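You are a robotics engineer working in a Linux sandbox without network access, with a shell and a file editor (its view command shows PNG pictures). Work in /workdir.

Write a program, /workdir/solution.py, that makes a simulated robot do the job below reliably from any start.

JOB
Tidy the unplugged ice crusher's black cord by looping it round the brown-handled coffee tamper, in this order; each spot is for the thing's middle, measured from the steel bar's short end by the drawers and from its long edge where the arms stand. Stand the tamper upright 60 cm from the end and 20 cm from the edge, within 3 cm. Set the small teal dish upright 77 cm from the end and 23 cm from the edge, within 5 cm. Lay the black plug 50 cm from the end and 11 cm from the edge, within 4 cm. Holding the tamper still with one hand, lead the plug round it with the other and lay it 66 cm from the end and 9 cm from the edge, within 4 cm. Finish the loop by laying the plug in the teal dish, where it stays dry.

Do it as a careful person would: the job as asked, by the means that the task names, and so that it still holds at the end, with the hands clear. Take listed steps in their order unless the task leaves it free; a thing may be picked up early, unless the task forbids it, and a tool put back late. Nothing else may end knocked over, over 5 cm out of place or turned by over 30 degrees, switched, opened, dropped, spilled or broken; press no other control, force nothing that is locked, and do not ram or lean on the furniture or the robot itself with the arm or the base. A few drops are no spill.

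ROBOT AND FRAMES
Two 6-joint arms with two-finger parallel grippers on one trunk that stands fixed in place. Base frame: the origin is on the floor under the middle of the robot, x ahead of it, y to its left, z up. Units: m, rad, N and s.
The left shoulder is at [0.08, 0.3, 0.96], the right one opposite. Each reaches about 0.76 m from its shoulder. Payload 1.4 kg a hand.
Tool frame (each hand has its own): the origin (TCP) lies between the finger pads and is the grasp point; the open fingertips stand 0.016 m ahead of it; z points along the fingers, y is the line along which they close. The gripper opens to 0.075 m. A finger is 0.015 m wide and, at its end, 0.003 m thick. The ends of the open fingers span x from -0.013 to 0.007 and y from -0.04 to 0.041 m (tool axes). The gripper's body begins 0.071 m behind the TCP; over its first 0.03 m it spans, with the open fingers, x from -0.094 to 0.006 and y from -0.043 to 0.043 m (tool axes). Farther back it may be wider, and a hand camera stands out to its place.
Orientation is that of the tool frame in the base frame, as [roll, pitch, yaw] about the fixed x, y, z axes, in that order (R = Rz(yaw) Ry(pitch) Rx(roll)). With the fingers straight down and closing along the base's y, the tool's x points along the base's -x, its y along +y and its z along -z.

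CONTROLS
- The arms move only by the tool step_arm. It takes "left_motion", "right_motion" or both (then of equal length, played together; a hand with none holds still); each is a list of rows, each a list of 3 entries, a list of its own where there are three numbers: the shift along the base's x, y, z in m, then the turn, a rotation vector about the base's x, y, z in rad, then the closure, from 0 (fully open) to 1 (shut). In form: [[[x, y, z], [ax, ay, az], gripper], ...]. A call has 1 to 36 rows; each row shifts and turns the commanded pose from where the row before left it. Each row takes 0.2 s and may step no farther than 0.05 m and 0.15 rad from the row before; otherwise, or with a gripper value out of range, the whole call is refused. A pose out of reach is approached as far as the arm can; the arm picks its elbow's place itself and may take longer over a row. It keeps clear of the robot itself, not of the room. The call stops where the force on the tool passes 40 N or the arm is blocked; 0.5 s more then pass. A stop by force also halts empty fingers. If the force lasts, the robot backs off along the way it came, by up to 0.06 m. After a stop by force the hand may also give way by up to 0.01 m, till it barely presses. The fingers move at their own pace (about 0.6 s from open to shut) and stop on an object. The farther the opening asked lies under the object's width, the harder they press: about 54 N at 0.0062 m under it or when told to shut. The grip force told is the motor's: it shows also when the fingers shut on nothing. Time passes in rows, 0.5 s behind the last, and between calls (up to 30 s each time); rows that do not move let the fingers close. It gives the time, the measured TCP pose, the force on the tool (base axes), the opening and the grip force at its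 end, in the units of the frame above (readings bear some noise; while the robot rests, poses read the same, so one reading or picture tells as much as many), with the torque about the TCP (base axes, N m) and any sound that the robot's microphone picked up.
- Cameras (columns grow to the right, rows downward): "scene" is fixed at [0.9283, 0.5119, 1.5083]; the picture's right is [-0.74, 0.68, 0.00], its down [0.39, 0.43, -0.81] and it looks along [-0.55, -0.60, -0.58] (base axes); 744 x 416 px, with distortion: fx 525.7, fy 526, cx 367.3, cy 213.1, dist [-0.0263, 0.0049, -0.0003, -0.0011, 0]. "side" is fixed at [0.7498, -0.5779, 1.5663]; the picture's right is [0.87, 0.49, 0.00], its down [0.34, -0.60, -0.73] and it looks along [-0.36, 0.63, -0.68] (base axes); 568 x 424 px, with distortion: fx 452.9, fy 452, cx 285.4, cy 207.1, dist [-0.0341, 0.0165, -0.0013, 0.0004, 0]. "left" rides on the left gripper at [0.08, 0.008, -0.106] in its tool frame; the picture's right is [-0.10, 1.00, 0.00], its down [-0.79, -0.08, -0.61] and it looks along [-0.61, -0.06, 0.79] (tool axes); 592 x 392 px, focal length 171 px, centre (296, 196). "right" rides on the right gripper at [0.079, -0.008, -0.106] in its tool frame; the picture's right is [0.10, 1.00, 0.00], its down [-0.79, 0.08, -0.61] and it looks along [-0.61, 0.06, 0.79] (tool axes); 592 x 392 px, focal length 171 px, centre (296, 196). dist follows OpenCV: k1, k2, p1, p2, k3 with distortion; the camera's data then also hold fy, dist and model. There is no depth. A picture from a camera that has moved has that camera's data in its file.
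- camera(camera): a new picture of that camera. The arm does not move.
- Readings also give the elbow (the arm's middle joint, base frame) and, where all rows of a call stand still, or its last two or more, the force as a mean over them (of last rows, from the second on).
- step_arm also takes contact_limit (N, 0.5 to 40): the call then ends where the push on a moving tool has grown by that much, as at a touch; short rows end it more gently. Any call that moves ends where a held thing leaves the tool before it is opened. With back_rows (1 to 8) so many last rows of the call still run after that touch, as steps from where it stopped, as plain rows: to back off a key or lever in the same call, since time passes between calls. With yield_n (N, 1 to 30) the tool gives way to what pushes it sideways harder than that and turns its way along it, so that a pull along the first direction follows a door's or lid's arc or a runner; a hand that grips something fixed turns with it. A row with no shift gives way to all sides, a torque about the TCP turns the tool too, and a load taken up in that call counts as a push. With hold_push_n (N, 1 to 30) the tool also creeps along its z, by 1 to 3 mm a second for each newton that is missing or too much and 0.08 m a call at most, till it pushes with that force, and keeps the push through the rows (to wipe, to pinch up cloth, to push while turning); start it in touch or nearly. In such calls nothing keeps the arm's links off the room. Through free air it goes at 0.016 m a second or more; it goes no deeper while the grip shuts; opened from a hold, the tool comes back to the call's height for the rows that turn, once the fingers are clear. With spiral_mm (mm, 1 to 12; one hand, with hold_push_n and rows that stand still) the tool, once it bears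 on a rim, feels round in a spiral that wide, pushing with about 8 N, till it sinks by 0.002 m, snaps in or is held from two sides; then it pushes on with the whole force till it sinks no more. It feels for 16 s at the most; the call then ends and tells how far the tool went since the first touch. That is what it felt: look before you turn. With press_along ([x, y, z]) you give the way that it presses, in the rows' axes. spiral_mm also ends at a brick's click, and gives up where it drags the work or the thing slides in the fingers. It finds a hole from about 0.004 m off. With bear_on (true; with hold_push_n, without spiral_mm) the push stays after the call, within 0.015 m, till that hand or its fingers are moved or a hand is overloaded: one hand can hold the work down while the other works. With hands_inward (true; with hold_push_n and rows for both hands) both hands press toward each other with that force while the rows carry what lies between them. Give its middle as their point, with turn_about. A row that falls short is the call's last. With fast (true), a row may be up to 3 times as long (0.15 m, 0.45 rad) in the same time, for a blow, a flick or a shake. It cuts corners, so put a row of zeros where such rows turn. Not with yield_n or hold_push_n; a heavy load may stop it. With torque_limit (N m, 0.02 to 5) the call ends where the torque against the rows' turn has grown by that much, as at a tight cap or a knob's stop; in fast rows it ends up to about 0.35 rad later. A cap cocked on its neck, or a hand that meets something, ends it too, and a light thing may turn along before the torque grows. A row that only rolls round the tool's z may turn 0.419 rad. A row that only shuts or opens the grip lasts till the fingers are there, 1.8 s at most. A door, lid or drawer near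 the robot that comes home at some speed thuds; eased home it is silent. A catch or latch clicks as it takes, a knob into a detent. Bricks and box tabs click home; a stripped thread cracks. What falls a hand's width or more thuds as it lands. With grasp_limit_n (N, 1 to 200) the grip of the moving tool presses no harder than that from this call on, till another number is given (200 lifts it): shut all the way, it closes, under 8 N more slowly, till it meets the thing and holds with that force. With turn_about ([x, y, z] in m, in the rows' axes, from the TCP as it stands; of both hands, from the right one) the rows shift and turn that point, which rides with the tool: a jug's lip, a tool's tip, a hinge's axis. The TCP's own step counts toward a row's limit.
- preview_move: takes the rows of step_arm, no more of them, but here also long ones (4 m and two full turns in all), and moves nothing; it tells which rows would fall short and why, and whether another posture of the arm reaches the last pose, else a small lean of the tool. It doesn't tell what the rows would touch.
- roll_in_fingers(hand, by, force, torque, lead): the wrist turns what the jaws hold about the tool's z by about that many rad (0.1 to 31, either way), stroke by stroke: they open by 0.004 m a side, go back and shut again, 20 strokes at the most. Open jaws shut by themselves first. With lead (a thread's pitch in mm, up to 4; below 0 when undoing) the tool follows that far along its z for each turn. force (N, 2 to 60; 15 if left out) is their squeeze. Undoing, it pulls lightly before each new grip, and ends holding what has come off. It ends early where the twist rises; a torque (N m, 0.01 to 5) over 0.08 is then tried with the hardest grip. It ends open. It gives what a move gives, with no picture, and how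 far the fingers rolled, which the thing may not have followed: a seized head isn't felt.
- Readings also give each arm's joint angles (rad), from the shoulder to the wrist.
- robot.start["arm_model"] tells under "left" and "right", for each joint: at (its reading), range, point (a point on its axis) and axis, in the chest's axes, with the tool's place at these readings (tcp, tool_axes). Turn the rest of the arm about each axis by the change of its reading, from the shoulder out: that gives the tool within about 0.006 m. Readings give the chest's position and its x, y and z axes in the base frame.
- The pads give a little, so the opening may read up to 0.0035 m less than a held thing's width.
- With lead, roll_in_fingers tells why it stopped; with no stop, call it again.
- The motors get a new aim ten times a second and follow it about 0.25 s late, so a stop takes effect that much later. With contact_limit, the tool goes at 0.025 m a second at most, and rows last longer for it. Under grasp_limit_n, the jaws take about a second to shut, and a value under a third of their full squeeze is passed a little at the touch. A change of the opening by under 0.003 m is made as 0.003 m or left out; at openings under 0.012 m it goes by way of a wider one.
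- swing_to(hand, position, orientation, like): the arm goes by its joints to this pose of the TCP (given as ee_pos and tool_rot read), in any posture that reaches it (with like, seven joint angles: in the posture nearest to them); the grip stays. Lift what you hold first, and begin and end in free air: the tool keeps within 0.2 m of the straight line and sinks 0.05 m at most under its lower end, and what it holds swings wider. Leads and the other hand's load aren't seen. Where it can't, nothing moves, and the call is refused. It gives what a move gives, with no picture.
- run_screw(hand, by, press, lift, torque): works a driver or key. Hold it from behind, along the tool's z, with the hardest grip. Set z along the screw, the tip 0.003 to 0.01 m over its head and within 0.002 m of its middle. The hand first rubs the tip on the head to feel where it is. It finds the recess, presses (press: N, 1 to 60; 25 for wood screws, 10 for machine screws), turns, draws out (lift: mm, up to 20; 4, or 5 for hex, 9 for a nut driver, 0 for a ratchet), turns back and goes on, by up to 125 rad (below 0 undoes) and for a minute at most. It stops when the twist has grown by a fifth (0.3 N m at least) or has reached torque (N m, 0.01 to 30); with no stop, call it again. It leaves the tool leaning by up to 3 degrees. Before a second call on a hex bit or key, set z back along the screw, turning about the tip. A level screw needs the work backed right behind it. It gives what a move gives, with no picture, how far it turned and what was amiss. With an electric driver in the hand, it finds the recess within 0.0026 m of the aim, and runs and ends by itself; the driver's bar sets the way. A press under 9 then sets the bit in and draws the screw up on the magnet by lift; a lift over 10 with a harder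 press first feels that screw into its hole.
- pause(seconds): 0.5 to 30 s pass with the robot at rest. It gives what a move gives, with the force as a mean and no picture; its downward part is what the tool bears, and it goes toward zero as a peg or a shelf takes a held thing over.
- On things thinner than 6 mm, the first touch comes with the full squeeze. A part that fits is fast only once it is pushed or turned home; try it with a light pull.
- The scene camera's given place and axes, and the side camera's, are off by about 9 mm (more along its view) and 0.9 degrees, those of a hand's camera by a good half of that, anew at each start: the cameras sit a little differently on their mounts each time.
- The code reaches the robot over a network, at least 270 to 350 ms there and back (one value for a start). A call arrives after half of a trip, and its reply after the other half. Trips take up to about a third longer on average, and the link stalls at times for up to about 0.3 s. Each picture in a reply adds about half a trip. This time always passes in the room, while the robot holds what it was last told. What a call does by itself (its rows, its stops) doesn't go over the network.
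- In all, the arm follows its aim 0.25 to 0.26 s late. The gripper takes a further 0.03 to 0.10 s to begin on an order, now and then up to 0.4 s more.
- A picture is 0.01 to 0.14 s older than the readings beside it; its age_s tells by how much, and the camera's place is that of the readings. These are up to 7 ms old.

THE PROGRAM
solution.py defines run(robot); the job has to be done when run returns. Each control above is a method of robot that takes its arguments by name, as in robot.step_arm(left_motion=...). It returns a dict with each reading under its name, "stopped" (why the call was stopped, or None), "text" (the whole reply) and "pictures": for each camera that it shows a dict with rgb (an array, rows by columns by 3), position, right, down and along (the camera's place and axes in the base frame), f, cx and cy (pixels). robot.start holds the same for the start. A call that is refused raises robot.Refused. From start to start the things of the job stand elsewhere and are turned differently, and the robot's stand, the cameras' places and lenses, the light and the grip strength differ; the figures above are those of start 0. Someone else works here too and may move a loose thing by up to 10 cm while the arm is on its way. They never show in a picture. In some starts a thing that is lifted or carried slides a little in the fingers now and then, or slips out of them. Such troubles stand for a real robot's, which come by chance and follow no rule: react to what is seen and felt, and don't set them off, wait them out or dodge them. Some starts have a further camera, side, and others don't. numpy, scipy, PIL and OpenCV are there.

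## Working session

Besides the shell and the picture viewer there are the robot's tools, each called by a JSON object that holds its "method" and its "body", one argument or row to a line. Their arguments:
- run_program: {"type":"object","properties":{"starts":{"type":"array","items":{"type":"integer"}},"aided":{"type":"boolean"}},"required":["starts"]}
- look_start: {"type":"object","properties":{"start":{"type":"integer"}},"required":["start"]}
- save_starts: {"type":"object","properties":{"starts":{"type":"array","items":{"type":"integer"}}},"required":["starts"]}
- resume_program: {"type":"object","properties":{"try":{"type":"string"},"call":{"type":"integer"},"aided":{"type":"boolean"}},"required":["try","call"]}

Start 0 reads:
clock: 0.0
left_ee_pos: [0.3982, 0.3015, 0.8857]
left_tool_rot: [-3.137, 0.007, -3.141]
left_force: [-0.4, -0.4, 0.0]
left_torque: [0.0, 0.01, -0.03]
left_gripper_width: 0.0751
left_grip_force: 0.0
left_joint angles: [-0.005, 0.464, 0.0, 1.627, 1.044, 1.566, -0.005]
left_elbow: [0.198, 0.3012, 1.196]
right_ee_pos: [0.3994, -0.2972, 0.8844]
right_tool_rot: [3.135, 0.01, -3.131]
right_force: [-1.0, 0.1, -0.2]
right_torque: [0.01, -0.01, -0.03]
right_gripper_width: 0.0751
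right_grip_force: 0.1
right_joint angles: [0.005, 0.466, 0.0, 1.627, 1.037, 1.564, -0.005]
right_elbow: [0.1989, -0.299, 1.196]
chest position: [-0.0, 0.0001, 0.9599]
chest axes: [[1.0, 0.0, 0.0], [0.0, 1.0, 0.0], [0.0, 0.0, 1.0]]
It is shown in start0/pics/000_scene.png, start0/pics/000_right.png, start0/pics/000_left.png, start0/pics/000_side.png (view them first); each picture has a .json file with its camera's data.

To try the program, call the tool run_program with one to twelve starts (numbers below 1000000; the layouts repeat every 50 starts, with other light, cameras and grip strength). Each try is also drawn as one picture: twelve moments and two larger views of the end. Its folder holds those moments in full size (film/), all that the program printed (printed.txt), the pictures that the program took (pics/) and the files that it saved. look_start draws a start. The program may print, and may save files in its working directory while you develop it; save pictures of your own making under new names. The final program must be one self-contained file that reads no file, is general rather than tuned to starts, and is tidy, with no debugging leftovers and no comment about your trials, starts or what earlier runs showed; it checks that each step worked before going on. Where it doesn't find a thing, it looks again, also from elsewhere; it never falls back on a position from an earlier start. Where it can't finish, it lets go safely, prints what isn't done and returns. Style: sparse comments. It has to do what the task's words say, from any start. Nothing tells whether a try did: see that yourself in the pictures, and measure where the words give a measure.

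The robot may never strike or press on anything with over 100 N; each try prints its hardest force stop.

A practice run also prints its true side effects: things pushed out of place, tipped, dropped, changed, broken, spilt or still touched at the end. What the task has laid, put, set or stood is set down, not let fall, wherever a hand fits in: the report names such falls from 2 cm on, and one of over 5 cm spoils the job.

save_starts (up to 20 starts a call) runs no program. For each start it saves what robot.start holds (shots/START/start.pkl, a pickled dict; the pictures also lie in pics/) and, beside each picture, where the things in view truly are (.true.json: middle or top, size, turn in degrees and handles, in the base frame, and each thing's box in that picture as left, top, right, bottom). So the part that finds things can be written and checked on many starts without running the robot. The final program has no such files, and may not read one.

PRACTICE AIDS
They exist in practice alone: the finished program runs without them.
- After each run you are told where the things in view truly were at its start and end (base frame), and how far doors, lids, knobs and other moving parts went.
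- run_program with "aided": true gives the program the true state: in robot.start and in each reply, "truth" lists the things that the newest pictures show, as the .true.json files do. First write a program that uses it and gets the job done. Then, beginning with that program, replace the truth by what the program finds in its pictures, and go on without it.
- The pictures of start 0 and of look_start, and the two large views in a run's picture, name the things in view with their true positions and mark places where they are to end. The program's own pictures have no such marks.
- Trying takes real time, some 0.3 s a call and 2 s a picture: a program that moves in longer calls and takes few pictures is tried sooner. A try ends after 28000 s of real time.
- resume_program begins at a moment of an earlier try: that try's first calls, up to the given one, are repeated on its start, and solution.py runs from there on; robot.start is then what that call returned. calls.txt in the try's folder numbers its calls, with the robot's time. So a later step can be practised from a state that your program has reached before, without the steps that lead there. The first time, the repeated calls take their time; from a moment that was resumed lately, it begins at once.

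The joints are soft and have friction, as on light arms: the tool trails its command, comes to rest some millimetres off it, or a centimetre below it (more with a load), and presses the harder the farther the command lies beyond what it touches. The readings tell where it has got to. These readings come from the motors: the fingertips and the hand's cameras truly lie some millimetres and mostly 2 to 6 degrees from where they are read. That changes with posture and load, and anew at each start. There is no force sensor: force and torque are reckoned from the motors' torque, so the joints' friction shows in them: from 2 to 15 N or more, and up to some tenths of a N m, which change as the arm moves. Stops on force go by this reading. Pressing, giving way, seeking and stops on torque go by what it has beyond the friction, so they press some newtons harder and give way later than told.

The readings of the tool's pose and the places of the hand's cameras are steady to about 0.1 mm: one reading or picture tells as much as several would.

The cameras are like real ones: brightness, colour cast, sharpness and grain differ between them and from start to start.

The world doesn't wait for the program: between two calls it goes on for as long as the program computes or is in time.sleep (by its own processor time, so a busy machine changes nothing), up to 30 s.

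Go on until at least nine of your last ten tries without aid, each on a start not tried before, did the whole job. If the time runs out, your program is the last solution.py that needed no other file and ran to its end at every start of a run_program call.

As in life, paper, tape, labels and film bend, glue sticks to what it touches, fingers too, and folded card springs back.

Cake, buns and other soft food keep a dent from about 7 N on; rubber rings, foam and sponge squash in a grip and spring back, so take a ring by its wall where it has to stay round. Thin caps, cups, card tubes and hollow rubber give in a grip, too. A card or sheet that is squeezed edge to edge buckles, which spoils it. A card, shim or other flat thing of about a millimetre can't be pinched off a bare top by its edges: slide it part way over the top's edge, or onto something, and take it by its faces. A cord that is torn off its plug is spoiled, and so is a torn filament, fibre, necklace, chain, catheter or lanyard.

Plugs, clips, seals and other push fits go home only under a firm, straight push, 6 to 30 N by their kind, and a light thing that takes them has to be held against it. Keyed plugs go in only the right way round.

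```bash
cd /workdir; ls -laR . | head -50; cat start0/pics/*.json; nproc; python3 -c "import cv2, scipy, numpy, sys; print(cv2.__version__, scipy.__version__, numpy.__version__, sys.version)"; pip list 2>/dev/null
```

```text
.:
total 16
drwxr-xr-x  4 agent agent 4096 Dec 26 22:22 .
drwxr-xr-x 22 root  root  4096 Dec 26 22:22 ..
drwxr-xr-x  2 agent agent 4096 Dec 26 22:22 pics
drwxr-xr-x  3 agent agent 4096 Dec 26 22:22 start0

./pics:
total 8
drwxr-xr-x 2 agent agent 4096 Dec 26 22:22 .
drwxr-xr-x 4 agent agent 4096 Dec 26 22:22 ..

./start0:
total 12
drwxr-xr-x 3 agent agent 4096 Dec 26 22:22 .
drwxr-xr-x 4 agent agent 4096 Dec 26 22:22 ..
drwxr-xr-x 2 agent agent 4096 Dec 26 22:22 pics

./start0/pics:
total 1536
drwxr-xr-x 2 agent agent   4096 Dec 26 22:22 .
drwxr-xr-x 3 agent agent   4096 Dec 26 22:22 ..
-rw-r--r-- 1 agent agent    200 Jan  1  1970 000_left.json
-rw-r--r-- 1 agent agent 350340 Jan  1  1970 000_left.png
-rw-r--r-- 1 agent agent    196 Jan  1  1970 000_right.json
-rw-r--r-- 1 agent agent 341538 Jan  1  1970 000_right.png
-rw-r--r-- 1 agent agent    278 Jan  1  1970 000_scene.json
-rw-r--r-- 1 agent agent 478242 Jan  1  1970 000_scene.png
-rw-r--r-- 1 agent agent    277 Jan  1  1970 000_side.json
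-rw-r--r-- 1 agent agent 369170 Jan  1  1970 000_side.png
{"position": [0.3178, 0.3085, 0.9919], "right": [0.0972, 0.9953, -0.0041], "down": [0.7824, -0.0739, 0.6184], "along": [0.6152, -0.0633, -0.7859], "f": 171.3, "cx": 296.0, "cy": 196.0, "age_s": 0.081}{"position": [0.318, -0.3061, 0.9896], "right": [-0.1073, 0.9942, 0.0049], "down": [0.7794, 0.081, 0.6213], "along": [0.6172, 0.0704, -0.7836], "f": 171.3, "cx": 296.0, "cy": 196.0, "age_s": 0.09}{"position": [0.9283, 0.5119, 1.5083], "right": [-0.7357, 0.6773, 0.0], "down": [0.3935, 0.4275, -0.8139], "along": [-0.5512, -0.5988, -0.5811], "f": 525.7, "cx": 367.3, "cy": 213.1, "fy": 526.0, "dist": [-0.0263, 0.0049, -0.0003, -0.0011, 0], "model": "radial", "age_s": 0.107}{"position": [0.7498, -0.5779, 1.5663], "right": [0.8704, 0.4923, 0.0], "down": [0.3372, -0.5962, -0.7286], "along": [-0.3587, 0.6342, -0.6849], "f": 452.9, "cx": 285.4, "cy": 207.1, "fy": 452.0, "dist": [-0.0341, 0.0165, -0.0013, 0.0004, 0], "model": "radial", "age_s": 0.107}2
4.12.0 1.16.1 2.3.5 3.13.15 (main, Aug  5 2026, 12:25:43) [GCC 15.3.0]
```

View /workdir/start0/pics/000_scene.png

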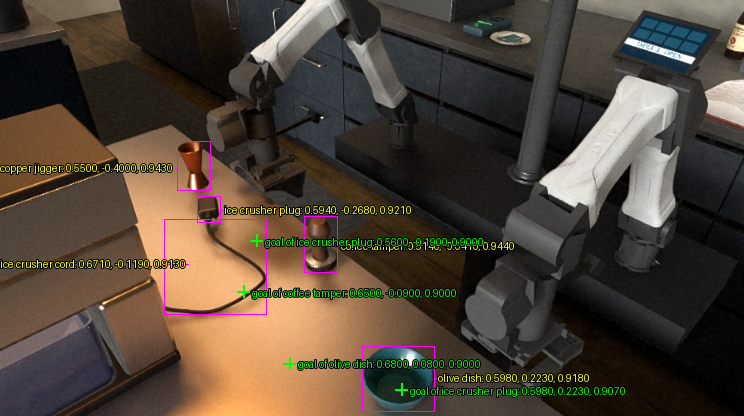

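View /workdir/start0/pics/000_side.png

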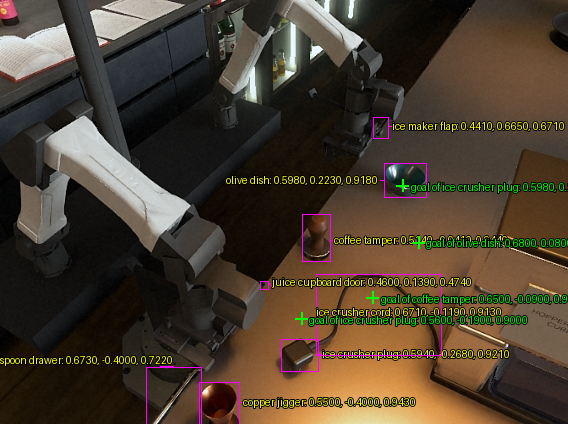

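View /workdir/start0/pics/000_left.png

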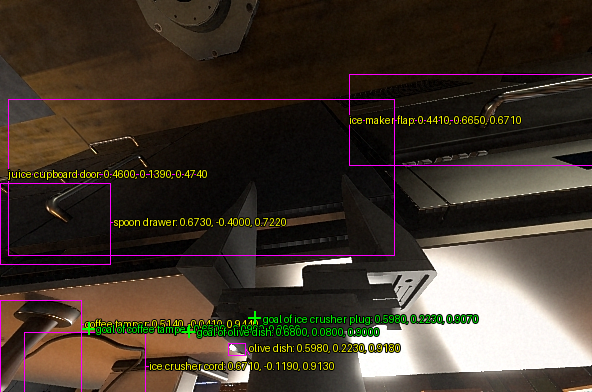

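View /workdir/start0/pics/000_right.png

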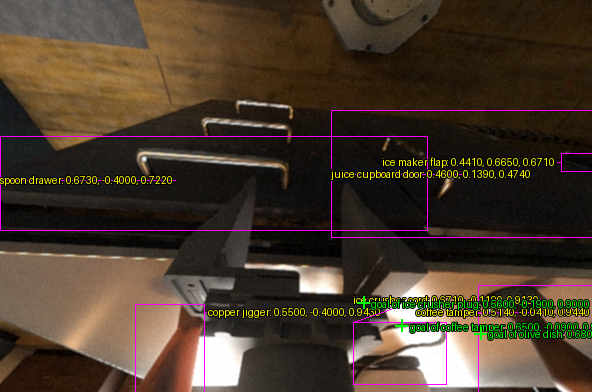

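{"method": "save_starts", "body": {
  "starts": [0,1,2,3,4,5,6,7,8,9,10,11,12,13,14,15,16,17,18,19]
}}

```text
shots/0: start.pkl, pics/000_scene.true.json, pics/000_right.true.json, pics/000_left.true.json, pics/000_side.true.json
shots/1: start.pkl, pics/000_scene.true.json, pics/000_right.true.json, pics/000_left.true.json, pics/000_side.true.json
shots/2: start.pkl, pics/000_scene.true.json, pics/000_right.true.json, pics/000_left.true.json, pics/000_side.true.json
shots/3: start.pkl, pics/000_scene.true.json, pics/000_right.true.json, pics/000_left.true.json, pics/000_side.true.json
shots/4: start.pkl, pics/000_scene.true.json, pics/000_right.true.json, pics/000_left.true.json, pics/000_side.true.json
shots/5: start.pkl, pics/000_scene.true.json, pics/000_right.true.json, pics/000_left.true.json, pics/000_side.true.json
shots/6: start.pkl, pics/000_scene.true.json, pics/000_right.true.json, pics/000_left.true.json, pics/000_side.true.json
shots/7: start.pkl, pics/000_scene.true.json, pics/000_right.true.json, pics/000_left.true.json, pics/000_side.true.json
shots/8: start.pkl, pics/000_scene.true.json, pics/000_right.true.json, pics/000_left.true.json, pics/000_side.true.json
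shots/9: start.pkl, pics/000_scene.true.json, pics/000_right.true.json, pics/000_left.true.json, pics/000_side.true.json
shots/10: start.pkl, pics/000_scene.true.json, pics/000_right.true.json, pics/000_left.true.json, pics/000_side.true.json
shots/11: start.pkl, pics/000_scene.true.json, pics/000_right.true.json, pics/000_left.true.json, pics/000_side.true.json
shots/12: start.pkl, pics/000_scene.true.json, pics/000_right.true.json, pics/000_left.true.json, pics/000_side.true.json
shots/13: start.pkl, pics/000_scene.true.json, pics/000_right.true.json, pics/000_left.true.json, pics/000_side.true.json
shots/14: start.pkl, pics/000_scene.true.json, pics/000_right.true.json, pics/000_left.true.json, pics/000_side.true.json
shots/15: start.pkl, pics/000_scene.true.json, pics/000_right.true.json, pics/000_left.true.json, pics/000_side.true.json
shots/16: start.pkl, pics/000_scene.true.json, pics/000_right.true.json, pics/000_left.true.json, pics/000_side.true.json
shots/17: start.pkl, pics/000_scene.true.json, pics/000_right.true.json, pics/000_left.true.json, pics/000_side.true.json
shots/18: start.pkl, pics/000_scene.true.json, pics/000_right.true.json, pics/000_left.true.json, pics/000_side.true.json
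shots/19: start.pkl, pics/000_scene.true.json, pics/000_right.true.json, pics/000_left.true.json, pics/000_side.true.json
```

{"method": "look_start", "body": {
  "start": 1
}}

```text
clock: 0.0
left_ee_pos: [0.3061, 0.3023, 1.033]
left_tool_rot: [3.136, 0.004, -3.141]
left_force: [-0.1, 0.5, -0.7]
left_torque: [-0.01, -0.01, -0.03]
left_gripper_width: 0.0749
left_grip_force: 0.1
left_joint angles: [-0.005, 0.084, 0.0, 1.525, 1.529, 1.576, -0.005]
left_elbow: [0.102, 0.3, 1.223]
right_ee_pos: [0.236, -0.4592, 1.0338]
right_tool_rot: [3.129, -0.003, 3.135]
right_force: [0.9, 0.3, -0.7]
right_torque: [0.01, -0.04, 0.05]
right_gripper_width: 0.0749
right_grip_force: 0.2
right_joint angles: [-0.632, 0.026, 0.0, 1.587, 1.539, 1.564, -0.625]
right_elbow: [0.0819, -0.3161, 1.2239]
chest position: [-0.0002, 0.0, 0.9598]
chest axes: [[1.0, 0.0, 0.0], [0.0, 1.0, 0.0], [0.0, 0.0, 1.0]]
pictures: runs/002_start1/pics/000_scene.png, runs/002_start1/pics/000_right.png, runs/002_start1/pics/000_left.png, runs/002_start1/pics/000_side.png
```

{"method": "save_starts", "body": {
  "starts": [20,21,22,23,24,25,26,27,28,29,30,31,32,33,34,35,36,37,38,39]
}}

```text
shots/20: start.pkl, pics/000_scene.true.json, pics/000_right.true.json, pics/000_left.true.json, pics/000_side.true.json
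shots/21: start.pkl, pics/000_scene.true.json, pics/000_right.true.json, pics/000_left.true.json, pics/000_side.true.json
shots/22: start.pkl, pics/000_scene.true.json, pics/000_right.true.json, pics/000_left.true.json, pics/000_side.true.json
shots/23: start.pkl, pics/000_scene.true.json, pics/000_right.true.json, pics/000_left.true.json, pics/000_side.true.json
shots/24: start.pkl, pics/000_scene.true.json, pics/000_right.true.json, pics/000_left.true.json, pics/000_side.true.json
shots/25: start.pkl, pics/000_scene.true.json, pics/000_right.true.json, pics/000_left.true.json, pics/000_side.true.json
shots/26: start.pkl, pics/000_scene.true.json, pics/000_right.true.json, pics/000_left.true.json, pics/000_side.true.json
shots/27: start.pkl, pics/000_scene.true.json, pics/000_right.true.json, pics/000_left.true.json, pics/000_side.true.json
shots/28: start.pkl, pics/000_scene.true.json, pics/000_right.true.json, pics/000_left.true.json, pics/000_side.true.json
shots/29: start.pkl, pics/000_scene.true.json, pics/000_right.true.json, pics/000_left.true.json, pics/000_side.true.json
shots/30: start.pkl, pics/000_scene.true.json, pics/000_right.true.json, pics/000_left.true.json, pics/000_side.true.json
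shots/31: start.pkl, pics/000_scene.true.json, pics/000_right.true.json, pics/000_left.true.json, pics/000_side.true.json
shots/32: start.pkl, pics/000_scene.true.json, pics/000_right.true.json, pics/000_left.true.json, pics/000_side.true.json
shots/33: start.pkl, pics/000_scene.true.json, pics/000_right.true.json, pics/000_left.true.json, pics/000_side.true.json
shots/34: start.pkl, pics/000_scene.true.json, pics/000_right.true.json, pics/000_left.true.json, pics/000_side.true.json
shots/35: start.pkl, pics/000_scene.true.json, pics/000_right.true.json, pics/000_left.true.json, pics/000_side.true.json
shots/36: start.pkl, pics/000_scene.true.json, pics/000_right.true.json, pics/000_left.true.json, pics/000_side.true.json
shots/37: start.pkl, pics/000_scene.true.json, pics/000_right.true.json, pics/000_left.true.json, pics/000_side.true.json
shots/38: start.pkl, pics/000_scene.true.json, pics/000_right.true.json, pics/000_left.true.json, pics/000_side.true.json
shots/39: start.pkl, pics/000_scene.true.json, pics/000_right.true.json, pics/000_left.true.json, pics/000_side.true.json
```

```bash
cd /workdir; ls shots/0 shots/0/pics; cat shots/0/pics/000_scene.true.json; echo; cat shots/0/pics/000_side.true.json; python3 -c "
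import pickle
s=pickle.load(open('shots/0/start.pkl','rb'))
for k,v in s.items():
    if k=='pictures':
        for c,p in v.items(): print(c,{a:(b if a!='rgb' else b.shape) for a,b in p.items()})
    else: print(k,repr(v))
"
```

```text
shots/0:
pics
start.pkl

shots/0/pics:
000_left.json
000_left.png
000_left.true.json
000_right.json
000_right.png
000_right.true.json
000_scene.json
000_scene.png
000_scene.true.json
000_side.json
000_side.png
000_side.true.json
{"time_s": 0.0, "things": [{"name": "coffee tamper", "centre": [0.514, -0.041, 0.944], "size": [0.055, 0.055, 0.088], "yaw": 91.0, "tilt": 0, "foot_top_z": [0.9, 0.988], "box": [304, 216, 337, 272]}, {"name": "steel bar top", "top": [0.83, 0.45, 0.9], "size": [2.1, 0.64], "yaw": -90.0}, {"name": "olive dish", "centre": [0.598, 0.223, 0.918], "size": [0.09, 0.09, 0.037], "yaw": -88.0, "tilt": 0, "foot_top_z": [0.9, 0.937], "box": [362, 346, 434, 411]}, {"name": "ice crusher plug", "centre": [0.594, -0.268, 0.921], "size": [0.036, 0.04, 0.043], "yaw": 154.0, "tilt": 7, "foot_top_z": [0.898, 0.945], "box": [197, 196, 220, 222]}, {"name": "copper jigger", "centre": [0.55, -0.4, 0.943], "size": [0.048, 0.046, 0.086], "yaw": 90.0, "tilt": 0, "foot_top_z": [0.9, 0.986], "box": [177, 141, 210, 190]}, {"name": "ice crusher cord", "centre": [0.671, -0.119, 0.913], "corners": [[0.606, -0.074, 0.904], [0.608, -0.24, 0.929], [0.78, -0.17, 0.95], [0.695, -0.056, 0.905]], "top_z": 0.95, "box": [164, 219, 266, 314]}, {"name": "spoon drawer", "centre": [0.673, -0.4, 0.722], "handles": [[0.416, -0.4, 0.792]], "moves": "slides", "axis": [-1.0, 0.0, 0.0], "now": 0.0, "shut_open": [0.0, 0.46]}, {"name": "ice maker flap", "centre": [0.441, 0.665, 0.671], "handles": [[0.396, 0.665, 0.745]], "moves": "turns", "axis": [0.0, -1.0, 0.0],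 "pivot": [0.44, 0.665, 0.562], "now": -0.0, "shut_open": [0.0, 95.0]}, {"name": "juice cupboard door", "centre": [0.46, 0.139, 0.474], "handles": [[0.417, -0.085, 0.695]], "moves": "turns", "axis": [0.0, 0.0, -1.0], "pivot": [0.451, 0.404, 0.0], "now": 0.0, "shut_open": [0.0, 105.0]}]}
{"time_s": 0.0, "things": [{"name": "coffee tamper", "centre": [0.514, -0.041, 0.944], "size": [0.055, 0.055, 0.088], "yaw": 91.0, "tilt": 0, "foot_top_z": [0.9, 0.988], "box": [302, 214, 330, 261]}, {"name": "steel bar top", "top": [0.83, 0.45, 0.9], "size": [2.1, 0.64], "yaw": -90.0}, {"name": "olive dish", "centre": [0.598, 0.223, 0.918], "size": [0.09, 0.09, 0.037], "yaw": -88.0, "tilt": 0, "foot_top_z": [0.9, 0.937], "box": [384, 163, 426, 197]}, {"name": "ice crusher plug", "centre": [0.594, -0.268, 0.921], "size": [0.036, 0.04, 0.043], "yaw": 154.0, "tilt": 7, "foot_top_z": [0.898, 0.945], "box": [281, 339, 318, 371]}, {"name": "copper jigger", "centre": [0.55, -0.4, 0.943], "size": [0.048, 0.046, 0.086], "yaw": 90.0, "tilt": 0, "foot_top_z": [0.9, 0.986], "box": [199, 382, 239, 428]}, {"name": "ice crusher cord", "centre": [0.671, -0.119, 0.913], "corners": [[0.606, -0.074, 0.904], [0.608, -0.24, 0.929], [0.78, -0.17, 0.95], [0.695, -0.056, 0.905]], "top_z": 0.95, "box": [316, 274, 441, 355]}, {"name": "spoon drawer", "centre": [0.673, -0.4, 0.722], "handles": [[0.416, -0.4, 0.792]], "moves": "slides", "axis": [-1.0, 0.0, 0.0], "now": 0.0, "shut_open": [0.0, 0.46], "box": [146, 367, 201, 428]}, {"name": "ice maker flap", "centre": [0.441, 0.665, 0.671], "handles": [[0.396, 0.665, 0.745]], "moves": "turns", "axis": [0.0, -1.0, 0.0], "pivot": [0.44, 0.665, 0.562], "now": -0.0, "shut_open": [0.0, 95.0], "box": [373, 117, 388, 138]}, {"name": "juice cupboard door", "centre": [0.46, 0.139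, 0.474], "handles": [[0.417, -0.085, 0.695]], "moves": "turns", "axis": [0.0, 0.0, -1.0], "pivot": [0.451, 0.404, 0.0], "now": 0.0, "shut_open": [0.0, 105.0], "box": [260, 281, 268, 289]}]}stopped None
text 'clock: 0.0\nleft_ee_pos: [0.3982, 0.3015, 0.8857]\nleft_tool_rot: [-3.137, 0.007, -3.141]\nleft_force: [-0.4, -0.4, 0.0]\nleft_torque: [0.0, 0.01, -0.03]\nleft_gripper_width: 0.0751\nleft_grip_force: 0.0\nleft_joint angles: [-0.005, 0.464, 0.0, 1.627, 1.044, 1.566, -0.005]\nleft_elbow: [0.198, 0.3012, 1.196]\nright_ee_pos: [0.3994, -0.2972, 0.8844]\nright_tool_rot: [3.135, 0.01, -3.131]\nright_force: [-1.0, 0.1, -0.2]\nright_torque: [0.01, -0.01, -0.03]\nright_gripper_width: 0.0751\nright_grip_force: 0.1\nright_joint angles: [0.005, 0.466, 0.0, 1.627, 1.037, 1.564, -0.005]\nright_elbow: [0.1989, -0.299, 1.196]\nchest position: [-0.0, 0.0001, 0.9599]\nchest axes: [[1.0, 0.0, 0.0], [0.0, 1.0, 0.0], [0.0, 0.0, 1.0]]'
clock 0.0
left_ee_pos [0.3982, 0.3015, 0.8857]
left_tool_rot [-3.137, 0.007, -3.141]
left_force [-0.4, -0.4, 0.0]
left_torque [0.0, 0.01, -0.03]
left_gripper_width 0.0751
left_grip_force 0.0
left_joint angles [-0.005, 0.464, 0.0, 1.627, 1.044, 1.566, -0.005]
left_elbow [0.198, 0.3012, 1.196]
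right_ee_pos [0.3994, -0.2972, 0.8844]
right_tool_rot [3.135, 0.01, -3.131]
right_force [-1.0, 0.1, -0.2]
right_torque [0.01, -0.01, -0.03]
right_gripper_width 0.0751
right_grip_force 0.1
right_joint angles [0.005, 0.466, 0.0, 1.627, 1.037, 1.564, -0.005]
right_elbow [0.1989, -0.299, 1.196]
chest position [-0.0, 0.0001, 0.9599]
chest axes [[1.0, 0.0, 0.0], [0.0, 1.0, 0.0], [0.0, 0.0, 1.0]]
scene {'position': array([0.9283, 0.5119, 1.5083]), 'right': array([-0.7357,  0.6773,  0.    ]), 'down': array([ 0.3935,  0.4275, -0.8139]), 'along': array([-0.5512, -0.5988, -0.5811]), 'f': 525.7, 'cx': 367.3, 'cy': 213.1, 'fy': 526.0, 'dist': array([-0.0263,  0.0049, -0.0003, -0.0011,  0.    ]), 'model': 'radial', 'age_s': 0.107, 'rgb': (416, 744, 3)}
right {'position': array([ 0.318 , -0.3061,  0.9896]), 'right': array([-0.1073,  0.9942,  0.0049]), 'down': array([0.7794, 0.081 , 0.6213]), 'along': array([ 0.6172,  0.0704, -0.7836]), 'f': 171.3, 'cx': 296.0, 'cy': 196.0, 'age_s': 0.09, 'rgb': (392, 592, 3)}
left {'position': array([0.3178, 0.3085, 0.9919]), 'right': array([ 0.0972,  0.9953, -0.0041]), 'down': array([ 0.7824, -0.0739,  0.6184]), 'along': array([ 0.6152, -0.0633, -0.7859]), 'f': 171.3, 'cx': 296.0, 'cy': 196.0, 'age_s': 0.081, 'rgb': (392, 592, 3)}
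side {'position': array([ 0.7498, -0.5779,  1.5663]), 'right': array([0.8704, 0.4923, 0.    ]), 'down': array([ 0.3372, -0.5962, -0.7286]), 'along': array([-0.3587,  0.6342, -0.6849]), 'f': 452.9, 'cx': 285.4, 'cy': 207.1, 'fy': 452.0, 'dist': array([-0.0341,  0.0165, -0.0013,  0.0004,  0.    ]), 'model': 'radial', 'age_s': 0.107, 'rgb': (424, 568, 3)}
arm_model {'left': {'at': [-0.00559, 0.46391, 0.0, 1.62717, 1.04353, 1.56626, -0.00506], 'range': [[-2.58309, 3.01942], [-1.53589, 2.05949], [0.0, 0.0], [0.03491, 3.05433], [-1.53589, 1.53589], [0.03491, 3.10669], [-2.05949, 2.05949]], 'point': [[0.06, 0.3, -0.0409], [0.08, 0.3001, 0.0], [0.08, 0.3001, 0.0], [0.1981, 0.3007, 0.2361], [0.4405, 0.3021, 0.1664], [0.4805, 0.3023, 0.0927], [0.4413, 0.3019, 0.0571]], 'axis': [[0.0, 0.0, -1.0], [-0.0055, 1.0, 0.0], [0.0, 0.0, 0.0], [-0.0055, 1.0, 0.0], [-0.0055, 1.0, 0.0], [1.0, 0.0055, 0.0071], [-0.0071, 0.0044, 1.0]], 'slides': [False, False, False, False, False, False, False], 'tcp': [0.3982, 0.3014, -0.0742], 'tool_axes': [[-1.0, -0.0004, -0.0071], [-0.0004, 1.0, -0.0044], [0.0071, -0.0044, -1.0]]}, 'right': {'at': [0.00524, 0.4667, 0.0, 1.62752, 1.03673, 1.56416, -0.00436], 'range': [[-2.58309, 3.01942], [-1.53589, 2.05949], [0.0, 0.0], [0.03491, 3.05433], [-1.53589, 1.53589], [0.03491, 3.10669], [-2.05949, 2.05949]], 'point': [[0.06, -0.3, -0.0409], [0.08, -0.2999, 0.0], [0.08, -0.2999, 0.0], [0.1988, -0.2992, 0.2358], [0.441, -0.298, 0.1653], [0.4813, -0.2978, 0.0917], [0.4421, -0.2977, 0.056]], 'axis': [[0.0, 0.0, 1.0], [-0.0053, 1.0, 0.0], [0.0, 0.0, 0.0], [-0.0053, 1.0, 0.0], [-0.0053, 1.0, 0.0], [-0.9999, -0.0053, -0.0107], [0.0106, 0.0067, -0.9999]], 'slides': [False, False, False, False, False, False, False], 'tcp': [0.3995, -0.2973, -0.0755], 'tool_axes': [[-0.9999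, -0.0098, -0.0107], [-0.0098, 0.9999, 0.0066], [0.0106, 0.0067, -0.9999]]}}
```

{"method": "save_starts", "body": {
  "starts": [40,41,42,43,44,45,46,47,48,49,50,51,52,53,54,55,56,57,58,59]
}}

```text
shots/40: start.pkl, pics/000_scene.true.json, pics/000_right.true.json, pics/000_left.true.json, pics/000_side.true.json
shots/41: start.pkl, pics/000_scene.true.json, pics/000_right.true.json, pics/000_left.true.json, pics/000_side.true.json
shots/42: start.pkl, pics/000_scene.true.json, pics/000_right.true.json, pics/000_left.true.json, pics/000_side.true.json
shots/43: start.pkl, pics/000_scene.true.json, pics/000_right.true.json, pics/000_left.true.json, pics/000_side.true.json
shots/44: start.pkl, pics/000_scene.true.json, pics/000_right.true.json, pics/000_left.true.json, pics/000_side.true.json
shots/45: start.pkl, pics/000_scene.true.json, pics/000_right.true.json, pics/000_left.true.json, pics/000_side.true.json
shots/46: start.pkl, pics/000_scene.true.json, pics/000_right.true.json, pics/000_left.true.json, pics/000_side.true.json
shots/47: start.pkl, pics/000_scene.true.json, pics/000_right.true.json, pics/000_left.true.json, pics/000_side.true.json
shots/48: start.pkl, pics/000_scene.true.json, pics/000_right.true.json, pics/000_left.true.json, pics/000_side.true.json
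shots/49: start.pkl, pics/000_scene.true.json, pics/000_right.true.json, pics/000_left.true.json, pics/000_side.true.json
shots/50: start.pkl, pics/000_scene.true.json, pics/000_right.true.json, pics/000_left.true.json, pics/000_side.true.json
shots/51: start.pkl, pics/000_scene.true.json, pics/000_right.true.json, pics/000_left.true.json, pics/000_side.true.json
shots/52: start.pkl, pics/000_scene.true.json, pics/000_right.true.json, pics/000_left.true.json, pics/000_side.true.json
shots/53: start.pkl, pics/000_scene.true.json, pics/000_right.true.json, pics/000_left.true.json, pics/000_side.true.json
shots/54: start.pkl, pics/000_scene.true.json, pics/000_right.true.json, pics/000_left.true.json, pics/000_side.true.json
shots/55: start.pkl, pics/000_scene.true.json, pics/000_right.true.json, pics/000_left.true.json, pics/000_side.true.json
shots/56: start.pkl, pics/000_scene.true.json, pics/000_right.true.json, pics/000_left.true.json, pics/000_side.true.json
shots/57: start.pkl, pics/000_scene.true.json, pics/000_right.true.json, pics/000_left.true.json, pics/000_side.true.json
shots/58: start.pkl, pics/000_scene.true.json, pics/000_right.true.json, pics/000_left.true.json, pics/000_side.true.json
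shots/59: start.pkl, pics/000_scene.true.json, pics/000_right.true.json, pics/000_left.true.json, pics/000_side.true.json
```

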